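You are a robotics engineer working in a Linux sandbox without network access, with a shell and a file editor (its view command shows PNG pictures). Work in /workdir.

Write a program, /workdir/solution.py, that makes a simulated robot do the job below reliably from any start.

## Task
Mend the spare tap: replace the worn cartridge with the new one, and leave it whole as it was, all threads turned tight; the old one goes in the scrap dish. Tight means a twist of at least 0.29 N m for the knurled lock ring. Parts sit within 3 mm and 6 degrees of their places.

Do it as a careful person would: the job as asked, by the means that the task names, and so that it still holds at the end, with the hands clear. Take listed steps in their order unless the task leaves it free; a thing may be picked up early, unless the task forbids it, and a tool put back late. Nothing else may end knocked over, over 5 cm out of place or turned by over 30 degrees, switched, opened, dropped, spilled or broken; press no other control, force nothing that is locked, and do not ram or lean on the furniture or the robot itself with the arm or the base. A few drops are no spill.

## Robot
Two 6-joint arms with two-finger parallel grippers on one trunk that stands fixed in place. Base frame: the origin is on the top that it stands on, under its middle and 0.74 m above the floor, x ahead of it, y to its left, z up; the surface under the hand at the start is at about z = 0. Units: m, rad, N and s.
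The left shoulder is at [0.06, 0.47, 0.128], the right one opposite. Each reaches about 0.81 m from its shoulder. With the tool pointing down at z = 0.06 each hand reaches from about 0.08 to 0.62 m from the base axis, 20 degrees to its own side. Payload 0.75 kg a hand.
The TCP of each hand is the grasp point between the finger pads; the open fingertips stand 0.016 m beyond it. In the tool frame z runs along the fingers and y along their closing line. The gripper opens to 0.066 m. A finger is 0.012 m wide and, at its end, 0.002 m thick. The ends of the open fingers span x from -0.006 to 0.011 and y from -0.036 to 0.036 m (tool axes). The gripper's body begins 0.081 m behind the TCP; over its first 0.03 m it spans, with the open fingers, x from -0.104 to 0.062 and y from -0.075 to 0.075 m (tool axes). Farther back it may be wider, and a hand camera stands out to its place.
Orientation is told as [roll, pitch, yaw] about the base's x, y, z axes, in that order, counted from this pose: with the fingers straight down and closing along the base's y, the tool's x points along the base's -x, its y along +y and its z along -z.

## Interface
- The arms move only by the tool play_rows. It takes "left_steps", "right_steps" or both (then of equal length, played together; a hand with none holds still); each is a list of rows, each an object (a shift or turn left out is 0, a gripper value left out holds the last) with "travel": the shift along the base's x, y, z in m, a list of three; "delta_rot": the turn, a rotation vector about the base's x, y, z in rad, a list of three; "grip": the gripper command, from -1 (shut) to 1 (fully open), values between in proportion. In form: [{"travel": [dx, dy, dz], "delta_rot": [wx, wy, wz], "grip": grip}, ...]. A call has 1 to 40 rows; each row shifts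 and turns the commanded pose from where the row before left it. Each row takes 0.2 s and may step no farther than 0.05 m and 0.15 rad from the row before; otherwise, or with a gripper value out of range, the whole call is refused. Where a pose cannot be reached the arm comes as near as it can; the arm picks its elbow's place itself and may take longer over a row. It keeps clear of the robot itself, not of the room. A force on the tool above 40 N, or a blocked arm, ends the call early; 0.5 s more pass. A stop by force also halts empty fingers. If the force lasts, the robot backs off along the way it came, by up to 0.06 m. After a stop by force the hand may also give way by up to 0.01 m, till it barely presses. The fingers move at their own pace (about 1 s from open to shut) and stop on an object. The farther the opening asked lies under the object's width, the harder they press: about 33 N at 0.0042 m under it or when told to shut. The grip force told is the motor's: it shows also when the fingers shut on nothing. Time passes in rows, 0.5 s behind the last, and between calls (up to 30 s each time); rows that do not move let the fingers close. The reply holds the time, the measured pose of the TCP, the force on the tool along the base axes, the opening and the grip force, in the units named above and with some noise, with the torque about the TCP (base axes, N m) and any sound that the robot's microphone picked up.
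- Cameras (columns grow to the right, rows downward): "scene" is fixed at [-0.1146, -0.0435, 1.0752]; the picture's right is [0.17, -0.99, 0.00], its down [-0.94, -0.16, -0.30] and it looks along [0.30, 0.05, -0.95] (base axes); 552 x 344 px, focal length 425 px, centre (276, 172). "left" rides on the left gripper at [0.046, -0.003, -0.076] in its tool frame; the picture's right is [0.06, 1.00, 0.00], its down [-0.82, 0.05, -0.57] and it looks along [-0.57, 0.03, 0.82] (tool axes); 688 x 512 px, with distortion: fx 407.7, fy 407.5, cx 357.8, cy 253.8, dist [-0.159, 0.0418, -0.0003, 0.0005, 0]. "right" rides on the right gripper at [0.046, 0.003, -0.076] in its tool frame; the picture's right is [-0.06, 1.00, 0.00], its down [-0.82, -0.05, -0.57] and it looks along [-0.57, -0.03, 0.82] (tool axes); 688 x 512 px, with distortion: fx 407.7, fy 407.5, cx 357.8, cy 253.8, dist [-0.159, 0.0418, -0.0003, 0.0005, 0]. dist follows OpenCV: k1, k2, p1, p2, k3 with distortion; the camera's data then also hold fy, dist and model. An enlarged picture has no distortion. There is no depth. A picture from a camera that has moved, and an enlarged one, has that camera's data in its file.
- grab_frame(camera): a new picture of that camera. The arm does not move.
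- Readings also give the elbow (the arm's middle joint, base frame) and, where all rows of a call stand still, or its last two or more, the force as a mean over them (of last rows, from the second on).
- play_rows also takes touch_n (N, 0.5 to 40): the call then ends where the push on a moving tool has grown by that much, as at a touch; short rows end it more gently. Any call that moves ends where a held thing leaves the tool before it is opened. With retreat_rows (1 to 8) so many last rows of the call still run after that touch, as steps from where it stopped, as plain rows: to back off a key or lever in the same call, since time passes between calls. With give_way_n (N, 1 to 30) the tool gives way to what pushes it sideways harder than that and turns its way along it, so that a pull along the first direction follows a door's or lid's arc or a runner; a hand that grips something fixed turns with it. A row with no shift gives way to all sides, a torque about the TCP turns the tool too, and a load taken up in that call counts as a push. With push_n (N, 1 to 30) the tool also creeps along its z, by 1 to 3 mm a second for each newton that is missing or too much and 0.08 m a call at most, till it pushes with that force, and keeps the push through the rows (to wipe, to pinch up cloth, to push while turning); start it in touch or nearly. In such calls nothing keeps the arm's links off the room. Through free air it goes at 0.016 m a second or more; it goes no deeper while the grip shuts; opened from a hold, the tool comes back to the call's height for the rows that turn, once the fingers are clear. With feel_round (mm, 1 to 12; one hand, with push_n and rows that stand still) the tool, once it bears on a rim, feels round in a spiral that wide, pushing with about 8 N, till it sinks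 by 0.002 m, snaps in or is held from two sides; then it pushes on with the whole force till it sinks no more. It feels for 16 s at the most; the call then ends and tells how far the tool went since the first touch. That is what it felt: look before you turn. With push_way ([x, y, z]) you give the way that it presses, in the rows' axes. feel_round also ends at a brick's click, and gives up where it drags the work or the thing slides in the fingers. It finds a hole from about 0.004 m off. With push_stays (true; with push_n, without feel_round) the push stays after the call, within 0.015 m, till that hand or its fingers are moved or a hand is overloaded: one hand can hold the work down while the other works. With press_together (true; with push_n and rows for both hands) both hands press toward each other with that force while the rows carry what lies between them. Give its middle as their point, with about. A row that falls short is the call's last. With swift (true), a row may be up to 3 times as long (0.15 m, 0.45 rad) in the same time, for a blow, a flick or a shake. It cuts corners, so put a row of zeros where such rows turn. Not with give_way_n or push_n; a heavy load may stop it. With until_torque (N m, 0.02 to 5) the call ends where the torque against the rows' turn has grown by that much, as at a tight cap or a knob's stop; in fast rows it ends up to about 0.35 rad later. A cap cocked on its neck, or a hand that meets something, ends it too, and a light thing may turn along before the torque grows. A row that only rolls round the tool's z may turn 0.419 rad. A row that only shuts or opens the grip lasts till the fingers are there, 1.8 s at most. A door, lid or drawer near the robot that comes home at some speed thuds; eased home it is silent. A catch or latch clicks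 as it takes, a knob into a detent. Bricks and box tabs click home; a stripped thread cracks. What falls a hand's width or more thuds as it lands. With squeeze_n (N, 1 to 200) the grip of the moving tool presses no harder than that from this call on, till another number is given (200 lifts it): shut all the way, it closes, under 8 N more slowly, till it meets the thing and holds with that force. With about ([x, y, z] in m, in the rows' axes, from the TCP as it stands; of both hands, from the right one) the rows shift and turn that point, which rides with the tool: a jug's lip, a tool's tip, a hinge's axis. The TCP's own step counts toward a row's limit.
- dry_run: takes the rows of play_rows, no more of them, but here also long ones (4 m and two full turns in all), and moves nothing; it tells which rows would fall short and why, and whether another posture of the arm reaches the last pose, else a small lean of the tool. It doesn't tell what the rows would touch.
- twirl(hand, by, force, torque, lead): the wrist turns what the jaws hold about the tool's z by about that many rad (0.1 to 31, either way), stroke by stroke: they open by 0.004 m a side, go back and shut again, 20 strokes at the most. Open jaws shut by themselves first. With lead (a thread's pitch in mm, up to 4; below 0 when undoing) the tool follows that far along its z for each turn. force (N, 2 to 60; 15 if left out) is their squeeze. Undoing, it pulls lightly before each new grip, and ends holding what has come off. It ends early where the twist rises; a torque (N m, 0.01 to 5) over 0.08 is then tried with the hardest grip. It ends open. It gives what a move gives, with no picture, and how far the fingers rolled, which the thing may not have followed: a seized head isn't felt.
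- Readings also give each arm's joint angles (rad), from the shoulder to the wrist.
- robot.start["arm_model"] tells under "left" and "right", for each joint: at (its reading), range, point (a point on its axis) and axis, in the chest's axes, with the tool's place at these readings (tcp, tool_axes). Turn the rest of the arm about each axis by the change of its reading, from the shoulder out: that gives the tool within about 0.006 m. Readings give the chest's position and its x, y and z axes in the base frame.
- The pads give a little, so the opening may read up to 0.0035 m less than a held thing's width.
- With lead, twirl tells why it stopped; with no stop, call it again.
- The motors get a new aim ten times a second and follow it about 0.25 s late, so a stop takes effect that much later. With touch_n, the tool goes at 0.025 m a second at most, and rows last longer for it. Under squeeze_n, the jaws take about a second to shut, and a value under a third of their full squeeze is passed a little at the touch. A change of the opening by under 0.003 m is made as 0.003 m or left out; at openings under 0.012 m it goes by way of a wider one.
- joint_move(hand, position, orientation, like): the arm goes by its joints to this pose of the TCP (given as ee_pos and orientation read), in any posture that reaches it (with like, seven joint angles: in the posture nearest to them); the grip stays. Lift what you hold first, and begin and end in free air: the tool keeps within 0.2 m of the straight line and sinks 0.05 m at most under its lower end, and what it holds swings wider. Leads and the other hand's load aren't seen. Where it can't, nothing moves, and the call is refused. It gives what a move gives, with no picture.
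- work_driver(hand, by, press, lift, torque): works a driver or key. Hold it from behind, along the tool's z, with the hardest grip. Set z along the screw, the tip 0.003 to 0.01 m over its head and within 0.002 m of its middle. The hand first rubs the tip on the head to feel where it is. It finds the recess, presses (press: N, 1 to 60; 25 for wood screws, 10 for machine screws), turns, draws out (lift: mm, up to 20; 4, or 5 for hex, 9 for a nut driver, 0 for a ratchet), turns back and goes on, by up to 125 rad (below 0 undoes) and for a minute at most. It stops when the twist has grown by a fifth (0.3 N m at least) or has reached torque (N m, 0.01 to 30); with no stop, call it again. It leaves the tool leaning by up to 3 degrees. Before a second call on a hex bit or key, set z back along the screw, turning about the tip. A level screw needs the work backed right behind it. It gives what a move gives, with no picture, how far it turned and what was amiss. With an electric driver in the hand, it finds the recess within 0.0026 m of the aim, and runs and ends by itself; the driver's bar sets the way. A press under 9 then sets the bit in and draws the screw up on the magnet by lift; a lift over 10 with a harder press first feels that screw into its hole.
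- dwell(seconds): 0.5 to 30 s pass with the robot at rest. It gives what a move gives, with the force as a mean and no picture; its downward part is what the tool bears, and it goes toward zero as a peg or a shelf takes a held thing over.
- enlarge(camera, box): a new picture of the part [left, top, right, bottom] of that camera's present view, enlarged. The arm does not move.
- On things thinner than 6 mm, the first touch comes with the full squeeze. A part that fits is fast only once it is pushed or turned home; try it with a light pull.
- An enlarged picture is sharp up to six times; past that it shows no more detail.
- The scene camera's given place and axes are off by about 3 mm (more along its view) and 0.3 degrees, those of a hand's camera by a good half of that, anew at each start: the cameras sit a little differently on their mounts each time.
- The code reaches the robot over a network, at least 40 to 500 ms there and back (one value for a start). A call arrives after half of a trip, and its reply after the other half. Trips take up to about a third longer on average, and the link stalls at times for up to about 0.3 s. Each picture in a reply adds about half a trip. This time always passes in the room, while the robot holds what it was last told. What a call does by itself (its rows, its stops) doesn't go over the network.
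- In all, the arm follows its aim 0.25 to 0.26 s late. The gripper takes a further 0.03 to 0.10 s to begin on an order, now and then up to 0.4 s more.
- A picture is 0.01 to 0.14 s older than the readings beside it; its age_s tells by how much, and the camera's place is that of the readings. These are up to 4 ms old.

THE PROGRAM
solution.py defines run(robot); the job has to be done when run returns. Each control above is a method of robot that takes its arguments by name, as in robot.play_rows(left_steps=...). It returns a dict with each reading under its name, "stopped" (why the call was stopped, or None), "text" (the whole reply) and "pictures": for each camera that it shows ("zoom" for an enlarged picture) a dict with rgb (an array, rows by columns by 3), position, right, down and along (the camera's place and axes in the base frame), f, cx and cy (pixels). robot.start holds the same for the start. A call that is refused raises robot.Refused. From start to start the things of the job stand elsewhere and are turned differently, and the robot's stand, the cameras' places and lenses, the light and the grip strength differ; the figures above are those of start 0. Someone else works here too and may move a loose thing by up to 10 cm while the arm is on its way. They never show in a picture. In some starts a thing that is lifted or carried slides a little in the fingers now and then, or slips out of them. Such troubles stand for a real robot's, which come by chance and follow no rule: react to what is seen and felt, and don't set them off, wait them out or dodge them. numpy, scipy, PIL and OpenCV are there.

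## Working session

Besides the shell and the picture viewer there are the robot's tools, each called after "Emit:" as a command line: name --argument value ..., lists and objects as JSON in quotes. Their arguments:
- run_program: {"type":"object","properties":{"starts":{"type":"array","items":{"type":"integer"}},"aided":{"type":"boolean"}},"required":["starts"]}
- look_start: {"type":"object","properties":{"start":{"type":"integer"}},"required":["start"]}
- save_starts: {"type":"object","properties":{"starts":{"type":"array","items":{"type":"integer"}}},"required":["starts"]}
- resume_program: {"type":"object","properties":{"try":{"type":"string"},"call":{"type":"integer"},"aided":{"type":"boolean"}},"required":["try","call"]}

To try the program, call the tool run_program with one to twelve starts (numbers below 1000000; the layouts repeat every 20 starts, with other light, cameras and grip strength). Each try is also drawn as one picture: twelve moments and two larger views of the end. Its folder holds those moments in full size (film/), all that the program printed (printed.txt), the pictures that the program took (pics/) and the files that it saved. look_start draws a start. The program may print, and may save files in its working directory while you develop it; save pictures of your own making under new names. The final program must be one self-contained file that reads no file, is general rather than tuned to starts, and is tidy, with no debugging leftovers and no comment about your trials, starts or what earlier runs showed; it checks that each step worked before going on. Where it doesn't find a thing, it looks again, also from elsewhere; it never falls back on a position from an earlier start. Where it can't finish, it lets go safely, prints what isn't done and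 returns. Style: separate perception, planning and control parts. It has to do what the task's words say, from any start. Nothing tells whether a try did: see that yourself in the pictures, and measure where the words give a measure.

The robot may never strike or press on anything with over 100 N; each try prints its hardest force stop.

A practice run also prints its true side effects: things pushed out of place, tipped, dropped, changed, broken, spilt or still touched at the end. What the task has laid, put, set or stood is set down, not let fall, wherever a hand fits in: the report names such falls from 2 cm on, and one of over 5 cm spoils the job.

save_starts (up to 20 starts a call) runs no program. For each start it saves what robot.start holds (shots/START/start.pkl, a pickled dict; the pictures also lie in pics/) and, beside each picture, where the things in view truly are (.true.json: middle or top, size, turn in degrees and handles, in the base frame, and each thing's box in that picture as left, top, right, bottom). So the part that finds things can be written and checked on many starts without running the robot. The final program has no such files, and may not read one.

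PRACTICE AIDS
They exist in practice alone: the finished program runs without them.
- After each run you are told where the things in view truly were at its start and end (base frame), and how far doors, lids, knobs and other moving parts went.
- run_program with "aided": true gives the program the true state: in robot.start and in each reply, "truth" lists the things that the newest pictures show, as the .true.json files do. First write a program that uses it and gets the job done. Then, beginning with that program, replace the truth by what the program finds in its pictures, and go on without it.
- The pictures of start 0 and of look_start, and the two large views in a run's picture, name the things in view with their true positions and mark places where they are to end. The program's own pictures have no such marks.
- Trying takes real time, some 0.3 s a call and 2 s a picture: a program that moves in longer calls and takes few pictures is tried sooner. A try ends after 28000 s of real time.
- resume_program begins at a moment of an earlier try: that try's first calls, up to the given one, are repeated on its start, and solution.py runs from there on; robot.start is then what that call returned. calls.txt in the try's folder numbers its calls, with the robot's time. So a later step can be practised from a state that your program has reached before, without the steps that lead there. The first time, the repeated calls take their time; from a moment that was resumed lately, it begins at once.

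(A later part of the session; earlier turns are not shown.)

```bash
cd /workdir && cat src/22_shape.py src/23_parts.py
```

```text
class Shape:
    """A part's look in its own frame: z is its axis, the origin lies at its foot.

    solids are cylinders (radius, bottom, top) that hide what lies behind them,
    rims are circles (radius, height) and lines pairs of points that show as
    edges, dots are coloured spots, and paint is a colour with points that have it.
    lugs are more such points that tell the part from itself turned crosswise.
    period is the turn after which it looks the same, 0 for a round part.
    """

    def __init__(self, solids=(), rims=(), lines=(), dots=None, paint=None, lugs=None, period=0.0):
        self.solids, self.dots, self.paint = np.reshape(solids, (-1, 3)), dots or {}, paint
        self.lugs, self.period = lugs, period
        groups = [Edges.circle(radius, height, int(radius * 2400) + 12) for radius, height in rims]
        groups += [Edges.line(start, end, np.cross(end - start, (0.1, 0.2, 1)), int(np.linalg.norm(end - start) * 400) + 2)
                   for start, end in lines]
        self.edges = Edges.join(groups)
        self.height = self.edges.points[:, 2].max()

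    def hides(self, points, eye, margin=-0.3 * MM):
        """Which points lie in or behind the solids, grown by margin, as seen from eye."""
        way, blocked = eye - points + 1e-9, np.zeros(len(points), bool)
        closest = -(points[:, :2] * way[:, :2]).sum(1) / (way[:, :2] ** 2).sum(1)
        for radius, bottom, top in self.solids + [margin, -margin, margin]:
            enter, leave = np.sort(([bottom, top] - points[:, 2:]) / way[:, 2:], axis=1).clip(0, 1).T
            nearest = points[:, :2] + np.clip(closest, enter, leave)[:, None] * way[:, :2]
            blocked |= (leave > enter) & (np.linalg.norm(nearest, axis=1) < radius)
        return blocked

    def seen(self, picture, pose, others):
        """The edges that show when the part stands at pose among other (shape, pose) pairs."""
        points = pose.apply(self.edges.points)
        keep = picture.shows(picture.project(points))
        for shape, place in [(self, pose)] + others:
            back = place.inverse()
            keep &= ~shape.hides(back.apply(points), back.apply(picture.pose.p))
        return self.edges[keep]

    def has_colour(self, picture, places, axes):
        """The share of the paint's points that have its colour, for each of many poses."""
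        if self.paint is None:
            return np.ones(len(places))
        colour, points = self.paint
        pixels = picture.project(points @ axes.transpose(0, 2, 1) + places[:, None])
        shown = picture.shows(pixels)
        return ((sample(picture.colour(colour), pixels) > 1) & shown).sum(1) / np.maximum(shown.sum(1), 1)

    def lugs_shown(self, picture, pose):
        """How many more of the lugs' points in sight have the paint's colour than not."""
        pixels = picture.project(pose.apply(self.lugs))
        in_sight = picture.shows(pixels) & ~self.hides(self.lugs, pose.inverse().apply(picture.pose.p), 0.0)
        return np.sign(sample(picture.colour(self.paint[0]), pixels) - 1) @ in_sight


@dataclass
class Sighting:
    """Where a part was seen, and how much of what should show of it was found."""
    pose: Pose
    share: float
    inliers: int


def refine_shape(picture, shape, pose, freedoms, others, reaches=(6, 3, 2, 2)):
    """Moves a shape by its freedoms (twists, each one standard deviation long) till it fits."""
    x = np.zeros(len(freedoms))
    for reach in reaches:
        place = pose.moved(x @ freedoms)
        edges = shape.seen(picture, place, others)
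        if len(edges) < 15:
            return Sighting(pose, 0.0, 0)
        found, pixels, normals = edges.placed(place).match(picture, picture.rgb, reach, 10)
        points, expected = edges.points[found], len(edges)
        for colour, spot in shape.dots.items():
            pixel = picture.project(place.apply(spot))
            misses = np.linalg.norm(picture.dots(colour) - pixel, axis=1)
            expected += 2 * DOT_WEIGHT
            if len(misses) and misses.min() < 2 * reach:
                points = np.vstack([points] + 2 * DOT_WEIGHT * [spot])
                pixels = np.vstack([pixels] + 2 * DOT_WEIGHT * [picture.dots(colour)[misses.argmin()]])
                normals = np.vstack([normals] + DOT_WEIGHT * [np.eye(2)])

        def residual(step):
            return ((picture.project(pose.moved(step @ freedoms).apply(points)) - pixels) * normals).sum(1)

        x, _ = robust_fit(residual, x, np.eye(len(x)), reach / 3)
    place, inliers = pose.moved(x @ freedoms), int((abs(residual(x)) < 1.0).sum())
    coloured = shape.has_colour(picture, place.p[None], place.R[None])[0] > 0.3
    return Sighting(place, coloured * inliers / expected, coloured * inliers)


def score_poses(picture, shape, places, axes, blur):
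    """How well the shape's edges follow those of the picture, for each of many like poses."""
    middle = Pose(places.mean(0), axes[len(axes) // 2]).inverse()
    edges = shape.edges[~shape.hides(shape.edges.points, middle.apply(picture.pose.p))][::2]
    axes = axes.transpose(0, 2, 1)
    points = edges.points @ axes + places[:, None]
    pixels = picture.project(points)
    along = unit(picture.project(points + 1e-4 * edges.tangents @ axes) - pixels)
    doubled = np.stack([along[..., 1] ** 2 - along[..., 0] ** 2, -2 * along[..., 0] * along[..., 1]], -1)
    shown = picture.shows(pixels)
    scores = ((sample(picture.grain(blur), pixels) * doubled).sum(-1) * shown).sum(1)
    scores /= np.maximum(shown.sum(1), 0.6 * len(edges))
    for colour, spot in shape.dots.items():
        misses = np.linalg.norm(picture.project(spot @ axes + places)[:, None] - picture.dots(colour), axis=2)
        scores += 0.3 * np.exp(-0.5 * (misses.min(1, initial=1e3) / (3 * blur)) ** 2)
    return scores


def find_shape(picture, shape, guesses, freedoms, others, step):
    """The best fit of a shape from groups (places, axes) of guesses that lie about step apart."""
    ranked = []
    for places, axes in guesses:
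        likely = picture.shows(picture.project(places), -60, masked=False)
        likely[likely] = shape.has_colour(picture, places[likely], axes[likely]) > 0.25
        if likely.any():
            places, axes = places[likely], axes[likely]
            blur = 0.5 * step * picture.focal[0] / np.linalg.norm(places.mean(0) - picture.pose.p)
            scores = score_poses(picture, shape, places, axes, int(np.clip(round(blur), 1, 8)))
            ranked += [(scores[i], Pose(places[i], axes[i])) for i in np.argsort(-scores)[:4]]
    ranked.sort(key=lambda entry: -entry[0])
    fits = [refine_shape(picture, shape, pose, freedoms, others, (10, 6, 3, 2, 2)) for _, pose in ranked[:8]]
    best = max(fits, key=lambda fit: fit.share * min(fit.inliers, 50), default=Sighting(None, 0.0, 0))
    if shape.lugs is not None and best.share:
        crosswise = best.pose @ upright((0, 0, 0), np.pi / 2)
        if shape.lugs_shown(picture, crosswise) > shape.lugs_shown(picture, best.pose):
            return refine_shape(picture, shape, crosswise, freedoms, others)
    return best


def lattice(reach, step):
    """Level shifts on a square grid."""
    ticks = np.arange(-round(reach / step), round(reach / step) + 1) * step
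    return np.stack(np.meshgrid(ticks, ticks, [0.0]), -1).reshape(-1, 3)


def group(places, axes):
    return places, np.broadcast_to(axes, (len(places), 3, 3))


def ground_under(places):
    """The height of the stand's plate, the board or the table at each place."""
    x, y = places[..., 0], abs(places[..., 1])
    return np.select([(x > PLATE_X[0]) & (x < PLATE_X[1]) & (y < PLATE_Y),
                      (x > BOARD_X[0]) & (x < BOARD_X[1]) & (y < BOARD_Y)], [PLATE_TOP, BOARD_TOP], 0.0)


STANDING = np.diag([3 * MM, 3 * MM, 0.3 * MM, 0.3 * DEG, 0.3 * DEG, 5 * DEG])
HUNG = np.diag([1.5 * MM, 1.5 * MM, 2 * MM, 2 * DEG, 2 * DEG, 5 * DEG])
HANGING = np.diag([2 * MM, 0.5 * MM, 2 * MM, 0.5 * DEG, 3 * DEG, 2 * DEG])    # in the tool's axes


def find_near(picture, shape, guess, others):
    """The sighting of a part that stands within a few millimetres of guess."""
    turns = np.arange(-10, 11, 5) * DEG if shape.period else [0.0]
    guesses = [group(guess.p + lattice(6 * MM, 1.5 * MM), guess.turned(angle).R) for angle in turns]
    return find_shape(picture, shape, guesses, STANDING, others, 1.5 * MM)


def find_threaded(picture, shape, foot, others):
    """The sighting of a part that hangs round an upright pin, anywhere from foot to 45 mm above it."""
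    turns = np.arange(0, shape.period, 8 * DEG) if shape.period else [0.0]
    guesses = [group(foot + rise * UP + lattice(4 * MM, 2 * MM), turn(angle * UP))
               for angle in turns for rise in np.arange(0, 46, 3) * MM]
    return find_shape(picture, shape, guesses, HUNG, others, 2 * MM)


def find_anywhere(picture, shape, others):
    """The sighting of a part that stands upright somewhere on the table near the camera."""
    turns = np.arange(0, shape.period, 12 * DEG) if shape.period else [0.0]
    guesses = []
    for tile in picture.pose.p * [1, 1, 0] + lattice(0.3, 0.1):
        places = tile + lattice(48 * MM, 4 * MM)
        places[:, 2] = ground_under(places)
        guesses += [group(places, turn(angle * UP)) for angle in turns]
    return find_shape(picture, shape, guesses, STANDING * [1, 1, 5, 1, 1, 2], others, 4 * MM)


def find_held(picture, shape, tool, hold, others):
    """The sighting of a part that was taken at hold in the tool's frame and may have slid since."""
    freedoms = HANGING @ np.kron(np.eye(2), tool.R.T)
    best = refine_shape(picture, shape, tool @ hold, freedoms, others, (8, 5, 3, 2, 2))
    if best.share < 0.7:
        slides = lattice(12 * MM, 2 * MM)[:, [0, 2, 1]] @ tool.R.T
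        swung = [tool @ Pose(np.zeros(3), turn((0, angle, 0))) @ hold for angle in np.arange(-30, 31, 5) * DEG]
        slid = find_shape(picture, shape, [group(pose.p + slides, pose.R) for pose in swung], freedoms, others, 2 * MM)
        if slid.share > best.share + 0.1:
            return slid
    return best


def ring_of(radius, height, count=8):
    return Edges.circle(radius * MM, height * MM, count).points


def square(half, height, gap=0.0):
    """The four sides of a level square, each short of the corners by gap."""
    sides = [mm((half, gap - half, height), (half, half - gap, height))]
    return [sides[0] @ turn(quarter * np.pi / 2 * UP).T for quarter in range(4)]


def cartridge_shape(**colours):
    lug = mm((17.6, -3, 29), (20.4, -3, 29), (20.4, 3, 29), (17.6, 3, 29))
    lugs = [lug[i:i + 2] @ turn(side * np.pi / 2 * UP).T for i in range(3) for side in (1, -1)]
    return Shape(mm((17.5, 0, 34.2), (10.6, 34.2, 54.4), (5, 54.4, 74.7)),
                 mm((17.5, 34.2), (10.6, 54.4), (17.5, 0), (10.7, 35)),
                 square(5, 74.7) + [mm((x, y, 55), (x, y, 74.7)) for x in (-5, 5) for y in (-5, 5)] + lugs,
                 period=np.pi, **colours)


DOT_WEIGHT = 6
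HANDLE_SHAPE = Shape(mm((22, 0, 17), (17, 17, 23)), mm((18.3, 23.3)),
                     [mm((-22, y, 21.6), (-86, y, 31.6)) for y in (-8, 8)] + [mm((-88.2, -8, 31.6), (-88.2, 8, 31.6))],
                     dots={"red": mm(-6.2, 4, 24.8), "blue": mm(-6.2, -4, 24.8)}, period=2 * np.pi)
DOME_SHAPE = Shape(mm((29.6, 0, 37.1), (27, 37.1, 40)), mm((27, 40), (9, 40), (29.6, 37.1)),
                   paint=("grey", ring_of(18, 40)))
LIMIT_SHAPE = Shape(mm((16, 0, 9)), mm((15.85, 9), (11.8, 9), (16.1, 0.2)), paint=("red", ring_of(13.8, 9)))
LOCK_SHAPE = Shape(mm((26, 0, 19.5), (24.85, 19.5, 21)), mm((24.85, 21), (11.2, 21), (26, -0.3)),
                   paint=("yellow", ring_of(21, 21)))
WASHER_SHAPE = Shape(mm((18.5, 0, 5)), mm((18.5, 5), (11.8, 5), (18.6, 0)), paint=("grey", ring_of(15, 5)))
WORN_SHAPE = cartridge_shape()
NEW_SHAPE = cartridge_shape(paint=("blue", ring_of(14, 35)),
                            lugs=mm(*itertools.product((-2, 0, 2), (-19.7, -19, 19, 19.7), [28.5])))
DISH_SHAPE = Shape(lines=square(47.6, 25, 10) + square(45.5, 24.4, 10), paint=("yellow", ring_of(30, 4)),
                   period=np.pi / 2)
```

```bash
cd /workdir && cat src/30_calib.py src/35_plan.py src/40_arm.py src/41_hand.py
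```

```text
class Calibration:
    """Where a tool truly is in the bench frame, from its joint readings.

    A Kalman filter over joint offsets, joint flex, the bench's place, the tool's
    offset and the stand's place on the board; each picture of the bench updates it.
    """
    FLEX, BENCH, TOOL, STAND = slice(6, 9), slice(9, 15), slice(15, 18), slice(18, 21)
    SPREAD = np.r_[[0.035] * 6, [0.03] * 3, [0.008] * 3, [0.006] * 3, [0.001] * 3, 0.002, 0.002, 0.01]
    WANDER = np.r_[[0.006] * 3, [0.012] * 3]    # of the bench's place, per metre of travel
    JITTER = np.r_[[0.0003] * 3, [0.001] * 3]
    CREEP = np.array([0.0004, 0.0004, 0.001])

    def __init__(self, chain, bench):
        self.chain, self.to_bench = chain, bench.inverse()
        self.state = np.zeros(len(self.SPREAD))
        self.covariance = np.diag(self.SPREAD ** 2)
        self.seen_from = None

    @property
    def stand(self):
        return stand_pose(self.state[self.STAND])

    def true_pose(self, q, state=None):
        state = self.state if state is None else state
        upper, fore = levers(q)
        shoulder, elbow, wrist = state[self.FLEX] * [upper + fore - 0.4, fore - 0.25, upper - 0.1]
        pose = self.to_bench @ self.chain.forward(q + state[:6] + [0, shoulder, elbow, 0, wrist, 0])[0]
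        return pose.shifted(pose.R @ state[self.TOOL]).moved(state[self.BENCH])

    def joints_for(self, goal, q):
        """The joint readings near q at which the tool truly is at goal, or None.

        Where the first joint would swing too far, the tool leans a little instead.
        """
        weights = np.array([1, 1, 1, 0.005, 0.005, 0.005])
        for _ in range(40):
            error = self.true_pose(q).twist_to(goal)
            jacobian = np.kron(np.eye(2), self.to_bench.R) @ self.chain.forward(q)[1]
            step = np.linalg.solve(jacobian.T @ jacobian + 1e-7 * np.eye(6), jacobian.T @ error)
            room = SWING_LIMIT - 0.002 - q[0]
            if step[0] > room:
                rest = weights * (error - room * jacobian[:, 0])
                step = np.r_[room, np.linalg.lstsq(weights[:, None] * jacobian[:, 1:], rest, rcond=None)[0]]
            q = q + step / max(1.0, abs(step).max() / 0.3)
            if abs(step).max() < 1e-4:
                inside = (q > self.chain.limits[:, 0] + 0.03) & (q < self.chain.limits[:, 1] - 0.03)
                return q if inside.all() and np.linalg.norm(error[3:]) < 0.2 else None
        return None

    def expect(self, q, mount, doubt):
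        """The camera's expected pose, the Jacobian of a camera fit by the state, and the state's covariance."""
        camera = self.true_pose(q) @ mount
        steps = np.eye(len(self.state))
        jacobian = np.array([camera.twist_to(self.true_pose(q, self.state + 1e-5 * s) @ mount) for s in steps]).T / 1e-5
        way = 0.0 if self.seen_from is None else np.linalg.norm(camera.p - self.seen_from)
        covariance = self.covariance.copy()
        covariance[self.BENCH, self.BENCH] += np.diag((self.WANDER * min(way, 0.15)) ** 2 + (doubt * self.JITTER) ** 2)
        covariance[self.STAND, self.STAND] += np.diag((doubt * self.CREEP) ** 2)
        return camera, np.vstack([jacobian, steps[self.STAND]]), covariance

    def update(self, picture, q, mount, things):
        """Fits the picture to the bench and learns from it; tells whether it fitted.

        A picture that does not fit is tried again on the notion that board or stand were pushed.
        """
        for doubt, least in ((1, 0.55), (20, 0.65)):
            camera, jacobian, covariance = self.expect(q, mount, doubt)
            spread = jacobian @ covariance @ jacobian.T
            fit = fit_camera(picture.at(camera), self.state[self.STAND], spread, things)
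            if fit.inliers >= 25 and fit.share >= least:
                break
        else:
            return False
        gain = covariance @ jacobian.T @ np.linalg.inv(spread)
        after = np.linalg.inv(np.linalg.inv(spread) + fit.information)
        self.covariance = covariance - gain @ (spread - after) @ gain.T
        self.state = self.state + gain @ fit.change
        left = (self.true_pose(q) @ mount).twist_to(camera.moved(fit.change[:6]))
        self.state[self.BENCH] += np.linalg.solve(jacobian[:6, self.BENCH], left)
        self.seen_from = camera.p
        return True


# =============================================================================
# Planning
# =============================================================================

@dataclass(frozen=True, eq=False)
class Part:
    """A thing of the job and how it is handled."""
    name: str
    shape: Shape
    seat: float = 0.0       # the height of its foot in the tap
    entry: float = 0.0      # the height of its foot at which it may first catch on the tap
    hold: float = 0.0       # how far over its foot the TCP takes it
    width: float = 0.0      # what the gripper reads on it
    opening: float = 0.0    # with which the fingers come down over it
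    facing: float = 0.0     # the tool's yaw against its own
    squeeze: float = 200    # N; a hard grip on the thrust ring would pinch the cartridge too

    def __repr__(self):
        return self.name


HANDLE = Part("handle", HANDLE_SHAPE, *mm(152, 170, 22, 43, 66), facing=-20 * DEG)
DOME = Part("cover dome", DOME_SHAPE, *mm(109, 139, 36, 56.2, 66))
LIMIT = Part("heat limit ring", LIMIT_SHAPE, *mm(134, 150, 17.5, 30, 48))
LOCK = Part("lock ring", LOCK_SHAPE, *mm(113, 136, 20, 49.5, 66))
WASHER = Part("thrust ring", WASHER_SHAPE, *mm(126, 150, 15.5, 36, 52), squeeze=12)
WORN = Part("worn cartridge", WORN_SHAPE, *mm(91, 126, 73, 9, 40), facing=np.pi / 2)
NEW = Part("new cartridge", NEW_SHAPE, *mm(91, 126, 73, 9, 40), facing=np.pi / 2)
DISH = Part("scrap dish", DISH_SHAPE)

# What covers the cartridge, from the top down, and where each part waits meanwhile.
RESTS = {HANDLE: mm(-15, 165, 9), DOME: mm(-35, 235, 9), LIMIT: mm(45, 215, 18),
         LOCK: mm(-45, 303, 9), WASHER: mm(45, 285, 18)}
SNAPS = {DOME: 36 * MM, HANDLE: 14 * MM}    # the opening with which the fingertips press them home

DISH_FLOOR = 4 * MM
THREAD_PITCH, THREAD_LENGTH = 2 * MM, 6 * MM
STROKE_FROM, STROKE = -145 * DEG, 225 * DEG
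SLOW_ROLL = 0.1    # rad a row
FREE, SEATED = 0.16, 0.23    # N m as read: a little and well over what the free thread takes
TIGHT = 0.42       # N m as read: 0.29, the wrist's own friction and a margin
TAP_ZONE = 135 * MM
CLEARANCE = 9 * MM


def on_tap(place):
    return place.p[2] > 60 * MM


def free_level(place, places):
    """The height over which nothing stands in the strip of the bench that place lies in."""
    def strip(y):
        return np.sign(y) * (abs(y) > TAP_ZONE + MM)

    tops = [pose.p[2] + part.shape.height for part, pose in places.items() if strip(pose.p[1]) == strip(place[1])]
    return max(tops + [40 * MM if strip(place[1]) else 121 * MM]) + CLEARANCE


def route(hand, goal, hang, places):
    """Waypoints to goal that keep what hangs under the TCP above all on the way."""
    start = hand.pose
    run = goal.p[1] - start.p[1] + 1e-9
    borders = sorted(share for y in (-TAP_ZONE, TAP_ZONE) if 0 < (share := (y - start.p[1]) / run) < 1)
    waypoints = [start]
    for share in [0.0] + borders + [1.0]:
        pose = hand.between(start, goal, share)
        pose = pose.raised_to(max(pose.p[2], free_level(pose.p, places) + hang))
        if min(np.linalg.norm(pose.p - other.p) for other in (waypoints[-1], goal)) > 4 * MM:
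            waypoints.append(pose)
    return waypoints[1:] + [goal]


def grasp_of(hand, part, place):
    """The tool's pose for taking a part that stands at place."""
    yaw = hand.facing
    if part.shape.period:
        yaw += wrap(place.yaw + part.facing - yaw, part.shape.period)
    return tool_pose(place.p + part.hold * UP, yaw)


def release_of(hand, part, hold, target):
    """The tool's pose that brings a part, held at hold in the tool's frame, to target."""
    spin = wrap((target @ hold.inverse()).yaw - hand.facing)
    if part.shape.period:
        spin -= wrap(spin, part.shape.period)
    return target.turned(-spin) @ hold.inverse()


def is_at(part, place, target, loose):
    """Whether a part is at its target, or up to loose above it."""
    miss = place.p - target.p
    miss[2] -= np.clip(miss[2], 0, loose)
    turned = wrap(place.yaw - target.yaw, part.shape.period) if part.shape.period else 0.0
    return np.linalg.norm(miss) < 3.5 * MM and abs(turned) < 6 * DEG


def lookouts(hand):
    """Poses from which a hand's camera sees its side of the bench, and then the rest."""
    spots = [(20, 325, 190), (0, 220, 210), (110, 400, 170), (0, 110, 215)]
    return [tool_pose(mm(x, hand.sign * y, z), hand.facing) for x, y, z in spots]


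# =============================================================================
# Control
# =============================================================================

JOINTS = [0, 1, 3, 4, 5, 6]
STIFFNESS = np.array([150.0, 300.0, 300.0, 40.0, 70.0, 20.0])    # N m / rad
SWING_LIMIT = 1.338    # past this angle of the first joint the arm meets the robot's body


class Chain:
    """An arm's kinematics as the robot reckons them."""

    def __init__(self, start, side):
        model = start["arm_model"][side]
        chest = Pose(np.array(start["chest position"]), np.array(start["chest axes"], float).T)
        self.at = np.array(model["at"])[JOINTS]
        self.limits = np.array(model["range"])[JOINTS]
        self.points = chest.apply(np.array(model["point"])[JOINTS])
        self.axes = unit(np.array(model["axis"])[JOINTS] @ chest.R.T)
        u, _, vt = np.linalg.svd(np.array(model["tool_axes"]).T)
        self.tool = chest @ Pose(np.array(model["tcp"]), u @ vt)

    def forward(self, q):
        """The tool's pose and its Jacobian."""
        link, points, axes = Pose(np.zeros(3), np.eye(3)), [], []
        for point, axis, angle in zip(self.points, self.axes, q - self.at):
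            points.append(link.apply(point))
            axes.append(link.R @ axis)
            rotation = turn(axis * angle)
            link = link @ Pose(point - rotation @ point, rotation)
        pose = link @ self.tool
        return pose, np.hstack([np.cross(axes, pose.p - np.array(points)), axes]).T


def levers(q):
    """How far the upper arm and the forearm each reach out level."""
    return 0.3 * np.sin(q[1]) + 0.06 * np.cos(q[1]), 0.3 * np.sin(q[1] + q[2])


class Link:
    """The calls to the robot, its latest readings and the sounds that it has heard."""

    def __init__(self, robot):
        self.robot = robot
        self.state = dict(robot.start)
        self.sounds = ""

    def call(self, name, **arguments):
        reply = getattr(self.robot, name)(**arguments)
        self.state.update(reply)
        self.sounds += f" {reply.get('heard') or ''}"
        return reply

    def picture(self, camera):
        return Picture(self.call("grab_frame", camera=camera)["pictures"][camera])


class Arm:
    """Moves one arm along paths of joint readings, making up for sag and friction joint by joint."""

    def __init__(self, link, side):
        self.link, self.side = link, side
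        self.chain = Chain(link.state, side)
        self.aim = self.pose
        self.bias = np.zeros(6)
        self.stopped = self.adrift = False

    def reading(self, name):
        return self.link.state[f"{self.side}_{name}"]

    @property
    def pose(self):
        axes = Rotation.from_euler("xyz", self.reading("orientation")).as_matrix() @ FINGERS_DOWN
        return Pose(np.array(self.reading("ee_pos")), axes)

    @property
    def q(self):
        """The joint angles, sharpened by the finer reading of the tool's place."""
        q = np.array(self.reading("joint angles"))[JOINTS]
        pose, jacobian = self.chain.forward(q)
        weights = np.array([5.0, 5.0, 5.0, 1.0, 1.0, 1.0])
        system = np.vstack([jacobian * weights[:, None], np.eye(6)])
        return q + np.linalg.lstsq(system, np.r_[pose.twist_to(self.pose) * weights, np.zeros(6)], rcond=None)[0]

    @property
    def opening(self):
        return self.reading("gripper_width")

    @property
    def twist(self):
        """The torque on the tool about the upright, counter-clockwise from above."""
        return self.reading("ft_torque")[2]

    def lead(self, q, way):
        """How far the aim must lie beyond q for joints that move in the given ways (-1 to 1)."""
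        upper, fore = levers(q)
        sag = np.array([0, -0.062 * upper - 0.045 * fore, -0.028 * fore, 0, 0, 0])
        friction = np.array([0.002, 0.005 + 0.03 * (upper + fore), 0.0075, 0.003, 0.0043, 0.002])
        return sag + friction * way + self.bias

    def rows_through(self, aims):
        """The rows that send the motors through the given joint aims."""
        rows = []
        for q in aims:
            pose = self.chain.forward(np.r_[min(q[0], SWING_LIMIT), q[1:]])[0]
            twist = self.aim.twist_to(pose)
            stride = 0.049 if q[0] < SWING_LIMIT - 0.007 else 0.013
            parts = int(max(np.linalg.norm(twist[:3]) / stride, np.linalg.norm(twist[3:]) / 0.149)) + 1
            rows += parts * [{"travel": list(twist[:3] / parts), "delta_rot": list(twist[3:] / parts)}]
            self.aim = pose
        return rows

    def grip_rows(self, opening):
        """The rows that take all strain off the arm and then work the fingers."""
        if opening is None or abs(opening - self.opening) < 2 * MM:
            return []
        q = self.q
        return self.rows_through([q + self.lead(q, 0)]) + [{"grip": 2 * opening / FULL_OPENING - 1}]

    def play(self, rows, **options):
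        for first in range(0, len(rows), 40):
            reply = self.link.call("play_rows", **{f"{self.side}_steps": rows[first:first + 40]}, **options)
            self.stopped = bool(reply["stopped"]) or "out of reach" in reply["text"]
            if self.stopped:
                self.aim, self.adrift = self.chain.forward(self.q + self.lead(self.q, 0))[0], True
                break

    def jump(self, pose):
        """Goes by the joints through free air to a pose of the robot's frame."""
        angles = Rotation.from_matrix(pose.R @ FINGERS_DOWN).as_euler("xyz")
        self.link.call("joint_move", hand=self.side, position=list(pose.p), orientation=list(angles),
                       like=self.reading("joint angles"))
        self.aim, self.adrift = pose, False

    def regain_aim(self):
        """After a stop the commanded pose is known only roughly; in free air this sets it anew."""
        if self.adrift:
            q = self.q + self.lead(self.q, 0)
            self.jump(self.chain.forward(np.r_[min(q[0], SWING_LIMIT), q[1:]])[0])

    def shut(self, squeeze):
        self.play(self.grip_rows(0.0), squeeze_n=squeeze)

    def follow(self, path, opening=None, free=True, push=None, **options):
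        """Sets the opening and goes along a path. In free air it learns its bias; push is a force to end with."""
        previous, way, aims = self.q, np.zeros(6), []
        for q in path:
            change = q - previous
            way = np.clip(way * (way * change > 0) + change / 0.002, -1, 1)
            if not aims:
                aims.append(previous + self.lead(previous, way))
            aims.append(q + self.lead(q, way))
            previous = q
        if push is None:
            aims += [aims[-1], previous + self.lead(previous, 0)]
        else:
            torques = self.chain.forward(previous)[1][:3].T @ push
            pressing = previous + self.lead(previous, np.clip(torques / 0.5, -1, 1)) + torques / STIFFNESS
            aims += list(np.linspace(aims[-1], pressing, int(np.linalg.norm(push) / 4) + 2)[1:]) + [pressing]
        self.play(self.grip_rows(opening) + self.rows_through(aims), **options)
        if free and not self.adrift:
            miss = previous - self.q
            self.bias += np.where(abs(miss) > 0.008, 0.8, 0.4) * miss * abs(way)

    def roll(self, angle, step=0.4, opening=None, **options):
        """Sets the opening and turns the wrist alone, counter-clockwise from above."""
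        rows = self.grip_rows(opening)
        count, axis = int(abs(angle) / step) + 1, -self.aim.R[:, 2]
        self.aim = self.aim.moved(np.r_[np.zeros(3), axis * angle])
        self.play(rows + count * [{"delta_rot": list(axis * angle / count)}], **options)


def eased(length, speed, last):
    """The shares of a way at which rows end, so that they shrink from speed to last."""
    shares, done = [], 0.0
    while done < length or not shares:
        done = min(length, done + min(speed, max(0.55 * (length - done), last)))
        shares.append(done / length if length else 1.0)
    return shares


class Hand:
    """An arm with its camera, worked in true poses of the bench frame."""

    def __init__(self, arm, bench):
        self.arm = arm
        self.calibration = Calibration(arm.chain, bench)
        self.sign = 1 if arm.side == "left" else -1
        self.facing = -self.sign * np.pi / 2    # the yaw at which its camera looks at the tap
        self.mount = None
        self.fitted = False

    @property
    def pose(self):
        return self.calibration.true_pose(self.arm.q)

    def unwound(self, pose):
        """A pose's yaw, counted from the middle of the wrist's range."""
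        return wrap(pose.yaw + self.sign * 65 * DEG)

    def between(self, start, goal, share):
        turning = self.unwound(goal) - self.unwound(start)
        return start.moved(start.twist_to(goal.turned(-turning)) * share).turned(turning * share)

    def path(self, goals, speed):
        """Joint readings along straight lines through the goals, slowing at each; None if out of reach."""
        start, q, path = self.pose, self.arm.q, []
        for goal in goals:
            turning = abs(self.unwound(goal) - self.unwound(start)) + abs(goal.tilt - start.tilt)
            length = max(np.linalg.norm(goal.p - start.p), turning * max(speed / 0.14, 0.08))
            for share in eased(length, speed, 1.2 * MM if goal is goals[-1] else 8 * MM):
                q = self.calibration.joints_for(self.between(start, goal, share), q)
                if q is None:
                    return None
                path.append(q)
            start = goal
        return path

    def reaches(self, *goals):
        return self.path(goals, 0.1) is not None

    def move(self, *goals, speed=35 * MM, **options):
        """Goes through the goals at speed, which is the way of one row."""
        path = self.path(goals, speed)
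        if path is None:
            raise Failure(f"the {self.arm.side} arm cannot reach a pose")
        self.arm.follow(path, **options)
        if self.arm.stopped:
            raise Setback(f"the {self.arm.side} hand was stopped on its way")

    def settle(self, goal, within=1.2 * MM):
        """Goes to goal through free air and corrects till the tool is there."""
        for _ in range(3):
            error = self.pose.twist_to(goal)
            if np.linalg.norm(error[:3] * [1, 1, 0.6]) < within and np.linalg.norm(error[3:]) < 1.5 * DEG:
                return
            self.move(goal, speed=10 * MM)

    def lower(self, goal, wriggles):
        """Goes straight down to goal in short steps, wriggling past what catches; gives the way that is left."""
        give = (self.arm.chain.forward(self.arm.q)[1][2] ** 2 / STIFFNESS).sum()
        step, wriggles = np.clip(12 * give, 5 * MM, 10 * MM), list(wriggles)
        while True:
            height = self.pose.p[2]
            aim = goal.raised_to(max(goal.p[2], height - step))
            self.move(aim, speed=4 * MM, free=False)
            left, stalled = self.pose.p[2] - goal.p[2], self.pose.p[2] > height - 1.5 * MM
            if (aim.p[2] <= goal.p[2] and left < 3 * MM) or (stalled and not wriggles):
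                return left
            if stalled:
                aim, size = goal.raised_to(self.pose.p[2] - 3 * MM), wriggles.pop(0)
                round_it = [aim.shifted(shift).turned(shift[0] / (30 * MM)) for shift in Edges.circle(size, 0, 8).points]
                self.move(*round_it, aim, free=False)

    def look(self, things):
        """Takes a picture, brings the calibration up to date, and gives the picture at its true pose."""
        picture = self.arm.link.picture(self.arm.side)
        mount = self.arm.pose.inverse() @ picture.pose
        if self.mount is None and self.arm.opening > FULL_OPENING - 2 * MM:
            self.mount = fit_mount(picture.at(mount), self.arm.opening)
        mount = self.mount or mount
        picture.mask = finger_mask(picture.at(mount), self.arm.opening)
        self.fitted = self.calibration.update(picture, self.arm.q, mount, things)
        return picture.at(self.pose @ mount)
```

```bash
cd /workdir && cat src/50_job.py src/90_run.py; cat dev/mk.sh dev/full.py dev/res.sh
```

```text
class Worker:
    """Finds, takes, carries and fits parts, and keeps track of where they are."""

    def __init__(self, link, left, right):
        self.link, self.left, self.right = link, left, right
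        self.places = {part: upright(part.seat * UP) for part in (*RESTS, WORN)}
        self.stand = upright((0, 0, 0))
        self.seats = {}      # each part's place in the stand's frame, as it was seen before it came off
        self.carried = {}    # for each hand, a part and its pose in the tool's frame
        self.fast = set()    # the parts that were snapped home or turned tight

    # ---- looking

    def things(self, but=None):
        """The shapes and poses of what may hide something."""
        known = list(self.places.items()) + [(part, hand.pose @ hold) for hand, (part, hold) in self.carried.items()]
        return [(part.shape, pose) for part, pose in known if part is not but]

    def look(self, hand):
        """A hand's picture; what sits on the tap follows the stand to where that is seen."""
        picture = hand.look(self.things())
        shift, self.stand = hand.calibration.stand @ self.stand.inverse(), hand.calibration.stand
        self.places = {part: shift @ place if on_tap(place) else place for part, place in self.places.items()}
        return picture

    def spot(self, part, picture):
        """Looks for a part where it should be, and else in all the picture; tells whether it was found."""
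        others, sighting = self.things(but=part), Sighting(None, 0.0, 0)
        if part in self.places:
            sighting = find_near(picture, part.shape, self.places.pop(part), others)
        if sighting.share < 0.6:
            sightings = [find_anywhere(picture, part.shape, others)]
            if part.seat:
                sightings.append(find_threaded(picture, part.shape, self.stand.apply(part.seat * UP), others))
            elsewhere = max(sightings, key=lambda s: s.share * (s.inliers >= 35))
            if elsewhere.inliers >= 35 and elsewhere.share >= max(0.58, sighting.share + 0.08):
                sighting = elsewhere
            elif sighting.share < 0.42:
                return False
        self.places[part] = upright(sighting.pose.p, sighting.pose.yaw)
        return True

    def search(self, hand, part):
        for pose in [tool_pose(hand.pose.raised_to(0.225).p, hand.facing)] + lookouts(hand):
            if hand.reaches(pose):
                self.travel(hand, pose, opening=FULL_OPENING)
                if self.spot(part, self.look(hand)):
                    return
        raise Failure(f"the {part} is not to be found")

    def approach(self, hand, part):
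        """Brings the open hand over a part, and gives the grasp that its picture from there asks for."""
        for _ in range(6):
            if part not in self.places:
                self.search(hand, part)
            grasp = grasp_of(hand, part, self.places[part])
            hover = grasp.raised_to(free_level(grasp.p, self.places) + FINGER_REACH)
            away = np.linalg.norm(hand.pose.twist_to(hover) * [1, 1, 0.2, 0, 0, 0.03])
            if max(away, abs(hand.arm.opening - part.opening)) > 5 * MM:
                self.travel(hand, hover, opening=part.opening)
            if self.spot(part, self.look(hand)):
                grasp = grasp_of(hand, part, self.places[part])
                if np.linalg.norm(hand.pose.twist_to(grasp) * [1, 1, 0, 0, 0, 0.03]) < 6 * MM:
                    return grasp
        raise Failure(f"the {part} does not stay where it is seen")

    def check_width(self, hand, part):
        if abs(hand.arm.opening - part.width) > 4 * MM:
            self.carried.pop(hand, None)
            raise Setback(f"the {part} is not in the fingers")

    def update_hold(self, hand, picture):
        part, hold = self.carried[hand]
        sighting = find_held(picture, part.shape, hand.pose, hold, self.things(but=part))
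        if sighting.share >= 0.5:
            slide = hold.twist_to(hand.pose.inverse() @ sighting.pose)
            within_noise = np.linalg.norm(slide[:3]) < 2.5 * MM and np.linalg.norm(slide[3:5]) < 3 * DEG
            self.carried[hand] = part, hold.moved(slide * (0.5 if within_noise else 1.0))

    # ---- moving

    def hang(self, hand):
        """How far the fingers, or what they carry, reach under the TCP."""
        return max(FINGER_REACH, self.carried[hand][1].p[2] if hand in self.carried else 0.0)

    def travel(self, hand, goal, **options):
        hand.move(*route(hand, goal, self.hang(hand), self.places), **options)
        if hand in self.carried:
            self.check_width(hand, self.carried[hand][0])

    def rise(self, hand, along=None, **options):
        """Goes straight up into free air, from where it is or along the upright through a pose."""
        pose = along or hand.pose
        height = max(hand.pose.p[2], free_level(pose.p, self.places) + self.hang(hand))
        hand.move(pose.raised_to(height), speed=10 * MM, **options)
        hand.arm.regain_aim()

    def back_off(self, hand):
        if hand in self.carried:
            with contextlib.suppress(Setback):
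                self.check_width(hand, self.carried[hand][0])
        opening = None if hand in self.carried else min(hand.arm.opening + 18 * MM, FULL_OPENING)
        with contextlib.suppress(Setback):
            self.rise(hand, opening=opening, free=False)

    def come_down(self, hand, part, grasp):
        """Puts the open fingers round a part."""
        hand.settle(grasp.raised_to(hand.pose.p[2]), within=2 * MM)
        hand.move(grasp, speed=8 * MM, opening=part.opening)
        if hand.pose.p[2] > grasp.p[2] + 3 * MM:
            hand.move(grasp, speed=4 * MM, free=False)
        if hand.pose.p[2] > grasp.p[2] + 3 * MM:
            raise Setback(f"the fingers do not get round the {part}")
        hand.settle(grasp)

    def pull(self, hand, forces):
        """Pulls straight up, harder and harder; tells whether the hand came up."""
        start = hand.pose
        for force in forces:
            hand.move(start.shifted(4 * MM * UP), speed=4 * MM, free=False, push=force * UP)
            if hand.pose.p[2] > start.p[2] + 2.5 * MM:
                return True
        return False

    def pick(self, hand, part, grasp):
        seated = on_tap(self.places[part])
        self.fast.discard(part)
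        if seated:
            self.seats.setdefault(part, hand.calibration.stand.inverse() @ self.places[part])
        if seated and part is LOCK and self.places[LOCK].p[2] < LOCK.seat + THREAD_LENGTH + 3 * MM:
            self.unscrew(hand, grasp)
        else:
            self.come_down(hand, part, grasp)
            hand.arm.shut(part.squeeze)
        hold = hand.pose.inverse() @ self.places.pop(part)
        self.carried[hand] = part, Pose(hold.p * [1, 0, 1], hold.R)
        self.check_width(hand, part)
        if seated and not self.pull(hand, (0, 6, 11, 16, 21)):
            self.places[part] = hand.pose @ self.carried.pop(hand)[1]
            raise Setback(f"the {part} does not come off")
        self.rise(hand, along=tool_pose(grasp.p, hand.pose.yaw), free=False)
        self.check_width(hand, part)

    def put(self, hand, part, target_of):
        """Sets the carried part down at the pose that target_of gives for the latest picture."""
        target = target_of(None)
        for attempt in range(5):
            release = release_of(hand, part, self.carried[hand][1], target)
            hover = release.shifted((free_level(target.p, self.places) - target.p[2]) * UP)
            if attempt and np.linalg.norm(hand.pose.twist_to(hover) * [1, 1, 0.3, 0.05, 0.05, 0.05]) < 5 * MM:
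                break
            self.travel(hand, hover)
            picture = self.look(hand)
            self.update_hold(hand, picture)
            target = target_of(picture)
        in_tap = on_tap(target)
        entry = release.shifted((part.entry - target.p[2] if in_tap else 12 * MM) * UP)
        hand.settle(hover, within=2 * MM)
        hand.move(entry, speed=8 * MM)
        self.check_width(hand, part)
        hand.settle(entry, within=0.7 * MM if in_tap else 1.2 * MM)
        self.link.sounds = ""
        guided = target.p[2] > ground_under(target.p) + DISH_FLOOR + 2 * MM
        left = hand.lower(release.shifted(-MM * UP), mm(1.5, 3) if guided else ())
        self.check_width(hand, part)
        if left > (7 if guided else 15) * MM:
            raise Setback(f"the {part} does not go down")
        if in_tap and part is not LOCK:
            hand.move(release.shifted(-MM * UP), free=False, push=-5 * UP)
        self.listen(part)
        del self.carried[hand]
        self.places[part] = target
        self.rise(hand, opening=part.opening)

    def transfer(self, hand, part, target_of, arrived):
        """Tells whether a part is seen to have arrived; if not, it is taken to its target."""
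        if hand not in self.carried:
            grasp = self.approach(hand, part)
            if arrived(self.places[part]):
                return True
            self.pick(hand, part, grasp)
        self.put(hand, part, target_of)
        return False

    # ---- fastening

    def unscrew(self, hand, grasp):
        """Undoes the lock ring stroke by stroke, and ends holding it."""
        start, gap = tool_pose(grasp.p, STROKE_FROM), max(self.places[LOCK].p[2] - LOCK.seat - 1.5 * MM, 0)
        hand.move(start.raised_to(hand.pose.p[2]))
        self.come_down(hand, LOCK, start)
        for _ in range(10):
            hand.arm.shut(LOCK.squeeze)
            self.check_width(hand, LOCK)
            turned = self.run_up(hand)
            self.check_width(hand, LOCK)
            gap += STROKE / (2 * np.pi) * THREAD_PITCH
            if (gap > THREAD_LENGTH or not turned) and self.pull(hand, (0, 5, 10)):
                self.places[LOCK] = upright(hand.pose.p - LOCK.hold * UP)
                return
            if not turned:
                raise Setback("the lock ring does not turn")
            hand.arm.roll(-STROKE, opening=LOCK.opening)
            hand.settle(start.raised_to(LOCK.seat + LOCK.hold + min(gap, THREAD_LENGTH)))
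        raise Failure("the lock ring does not come off its thread")

    @staticmethod
    def run_up(hand):
        """One stroke up the thread, which begins slowly; tells whether the ring yielded."""
        hand.arm.roll(STROKE / 5, SLOW_ROLL)
        if hand.arm.stopped or hand.arm.twist < -SEATED:
            return False
        hand.arm.roll(STROKE * 4 / 5, until_torque=TIGHT)
        return not hand.arm.stopped

    def screw(self, hand):
        """Turns the lock ring down its thread till it seats, and tightens it."""
        seated = tool_pose(self.places[LOCK].p, STROKE_FROM + STROKE).raised_to(LOCK.seat + LOCK.hold)
        gap = np.clip(self.places[LOCK].p[2] - LOCK.seat, 0, THREAD_LENGTH)
        hand.move(seated.raised_to(hand.pose.p[2]))
        self.come_down(hand, LOCK, seated.shifted(gap * UP))
        for _ in range(8):
            hand.arm.shut(LOCK.squeeze)
            self.check_width(hand, LOCK)
            if self.run_down(hand):
                self.tighten(hand)
                break
            gap = max(gap - STROKE / (2 * np.pi) * THREAD_PITCH, 0)
            hand.arm.roll(STROKE, opening=LOCK.opening)
            hand.settle(seated.shifted(gap * UP))
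        self.places[LOCK] = upright(seated.p + (gap - LOCK.hold) * UP)
        self.rise(hand, opening=LOCK.opening)

    @staticmethod
    def run_down(hand):
        """One stroke down the thread, in pieces; tells whether it met the seat."""
        for piece, share in enumerate((0.04, 0.24, 0.24, 0.24, 0.24)):
            hand.arm.roll(-STROKE * share, SLOW_ROLL, **{"until_torque": SEATED} if piece else {})
            if hand.arm.stopped or hand.arm.twist > SEATED:
                return True
        return False

    def tighten(self, hand):
        """Turns on by small steps; the fingers may slide over the knurl before they bite."""
        twists = []
        for _ in range(24):
            hand.arm.roll(-1.5 * DEG)
            twists.append(hand.arm.twist)
            if twists[-1] >= TIGHT + 0.08 or (len(twists) >= 4 and max(twists[-3:]) < FREE):
                break
        if max(twists[-12:]) >= TIGHT and twists[-1] >= FREE:
            self.fast.add(LOCK)

    def snap(self, hand, part):
        """Presses on a part's top with the fingertips till it is heard to snap home."""
        place = self.places[part]
        top = part.seat + part.shape.solids[:, 2].max() + FINGER_REACH
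        touch = tool_pose(np.r_[place.p[:2], top], hand.pose.yaw)
        hand.move(touch.shifted(6 * MM * UP), speed=8 * MM, opening=SNAPS[part])
        hand.settle(touch.shifted(6 * MM * UP))
        for force in (16, 21, 26):
            hand.move(touch, speed=4 * MM, free=False, push=-force * UP)
            if self.listen(part):
                break
        hand.move(touch.shifted(6 * MM * UP), speed=4 * MM, free=False)
        self.rise(hand)

    def listen(self, part):
        """Notes and tells whether a part has snapped home since the sounds were cleared."""
        if "snap" in self.link.sounds:
            self.fast.add(part)
        return part in self.fast


class Job(Worker):
    """The steps of the repair. Each tells whether it is seen to be done, and else works toward that."""

    def take_off(self, hand, part):
        rest = upright(RESTS[part])
        return self.transfer(hand, part, lambda picture: rest, lambda place: place.p[1] > TAP_ZONE)

    def scrap(self, hand, part):
        def in_dish(picture):
            if picture is not None:
                self.spot(DISH, picture)
            if DISH not in self.places:
                self.search(hand, DISH)
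            place = self.places[DISH].p
            return upright(np.r_[place[:2], ground_under(place) + DISH_FLOOR])

        return self.transfer(hand, part, in_dish, lambda place: np.linalg.norm(place.p - in_dish(None).p) < 28 * MM)

    def fit(self, hand, part):
        def seat(above):
            seen = self.seats[WORN if part is NEW else part]
            return hand.calibration.stand @ upright(np.r_[seen.p[:2], part.seat + above], seen.yaw)

        loose = THREAD_LENGTH if part is LOCK and part not in self.fast else 0.0
        if not self.transfer(hand, part, lambda picture: seat(loose), lambda place: is_at(part, place, seat(0), loose)):
            return False
        if part in self.fast or part not in (LOCK, *SNAPS):
            return True
        if part is LOCK:
            self.screw(hand)
        else:
            self.snap(hand, part)
        return False

    def get_ready(self, hand, *parts):
        """Calibrates a hand from the end of the board inward, and looks out for parts on the way."""
        for pose in lookouts(hand)[:2]:
            self.travel(hand, pose)
            picture = self.look(hand)
            for part in parts:
                if part not in self.places:
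                    self.spot(part, picture)
        return hand.fitted

    def stand_by(self, hand):
        self.travel(hand, lookouts(hand)[0])
        return True

    def steps(self):
        """What is to be done, each with its method, its hand and its parts."""
        return [("find the tap", self.get_ready, self.left),
                *((f"take off the {part}", self.take_off, self.left, part) for part in RESTS),
                ("find the new cartridge and the dish", self.get_ready, self.right, NEW, DISH),
                ("put the worn cartridge in the scrap dish", self.scrap, self.right, WORN),
                ("fit the new cartridge", self.fit, self.right, NEW),
                ("take the right hand away", self.stand_by, self.right),
                *((f"put back the {part}", self.fit, self.left, part) for part in reversed(RESTS)),
                ("take the left hand away", self.stand_by, self.left)]

    def do(self, step, hand, *parts):
        for _ in range(8):
            try:
                if step(hand, *parts):
                    return
            except Setback as setback:
                print(f"Trying again: {setback}.")
                self.back_off(hand)
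        raise Failure("it went wrong again and again")


def find_hands(link):
    """Finds the bench with the scene camera, if need be with the arms out of its way."""
    arms = Arm(link, "left"), Arm(link, "right")
    bench = find_bench(Picture(link.state["pictures"]["scene"]))
    for x, y in ((0.3, 0.4), (0.2, 0.3)):
        if bench is None:
            for arm, sign in zip(arms, (1, -1)):
                arm.jump(tool_pose((x, sign * y, 0.3), -sign * np.pi / 2))
        for camera in ("scene", "right", "left"):
            bench = bench or find_bench(link.picture(camera))
    if bench is None:
        raise Failure("the tap's board is not to be seen")
    hands = [Hand(arm, bench) for arm in arms]
    for hand in hands:
        ready = bench @ lookouts(hand)[0].raised_to(0.24)
        hand.arm.jump(tool_pose(ready.p, ready.yaw))
    return hands




def run(robot):
    link, job = Link(robot), None
    left_to_do = ["find the tap"]
    try:
        job = Job(link, *find_hands(link))
        left_to_do = [name for name, *_ in job.steps()]
        for _, *step in job.steps():
            job.do(*step)
            left_to_do.pop(0)
        print("The tap is mended and the worn cartridge is in the scrap dish.")
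    except (Failure, robot.Refused) as reason:
        print(f"Stopped, because {reason}. Not done: {'; '.join(left_to_do)}.")
#!/bin/bash
cd /workdir; cat src/[0-8]*.py dev/harness.py dev/$1 > solution.py
def main(robot):
    link=Link(robot); job=Job(link,*find_hands(link)); do_steps(job)
#!/bin/bash
# res.sh RUN STEP [LAST]
cd /workdir; d=$(ls -d runs/$1* | head -1)
echo "def main(robot):
    do_steps(restore('/workdir/$d/cp_$2.pkl'),$2,${3:-99})" > dev/_res.py; dev/mk.sh _res.py; echo $d; grep "^== $2 " $d/notes.txt
```

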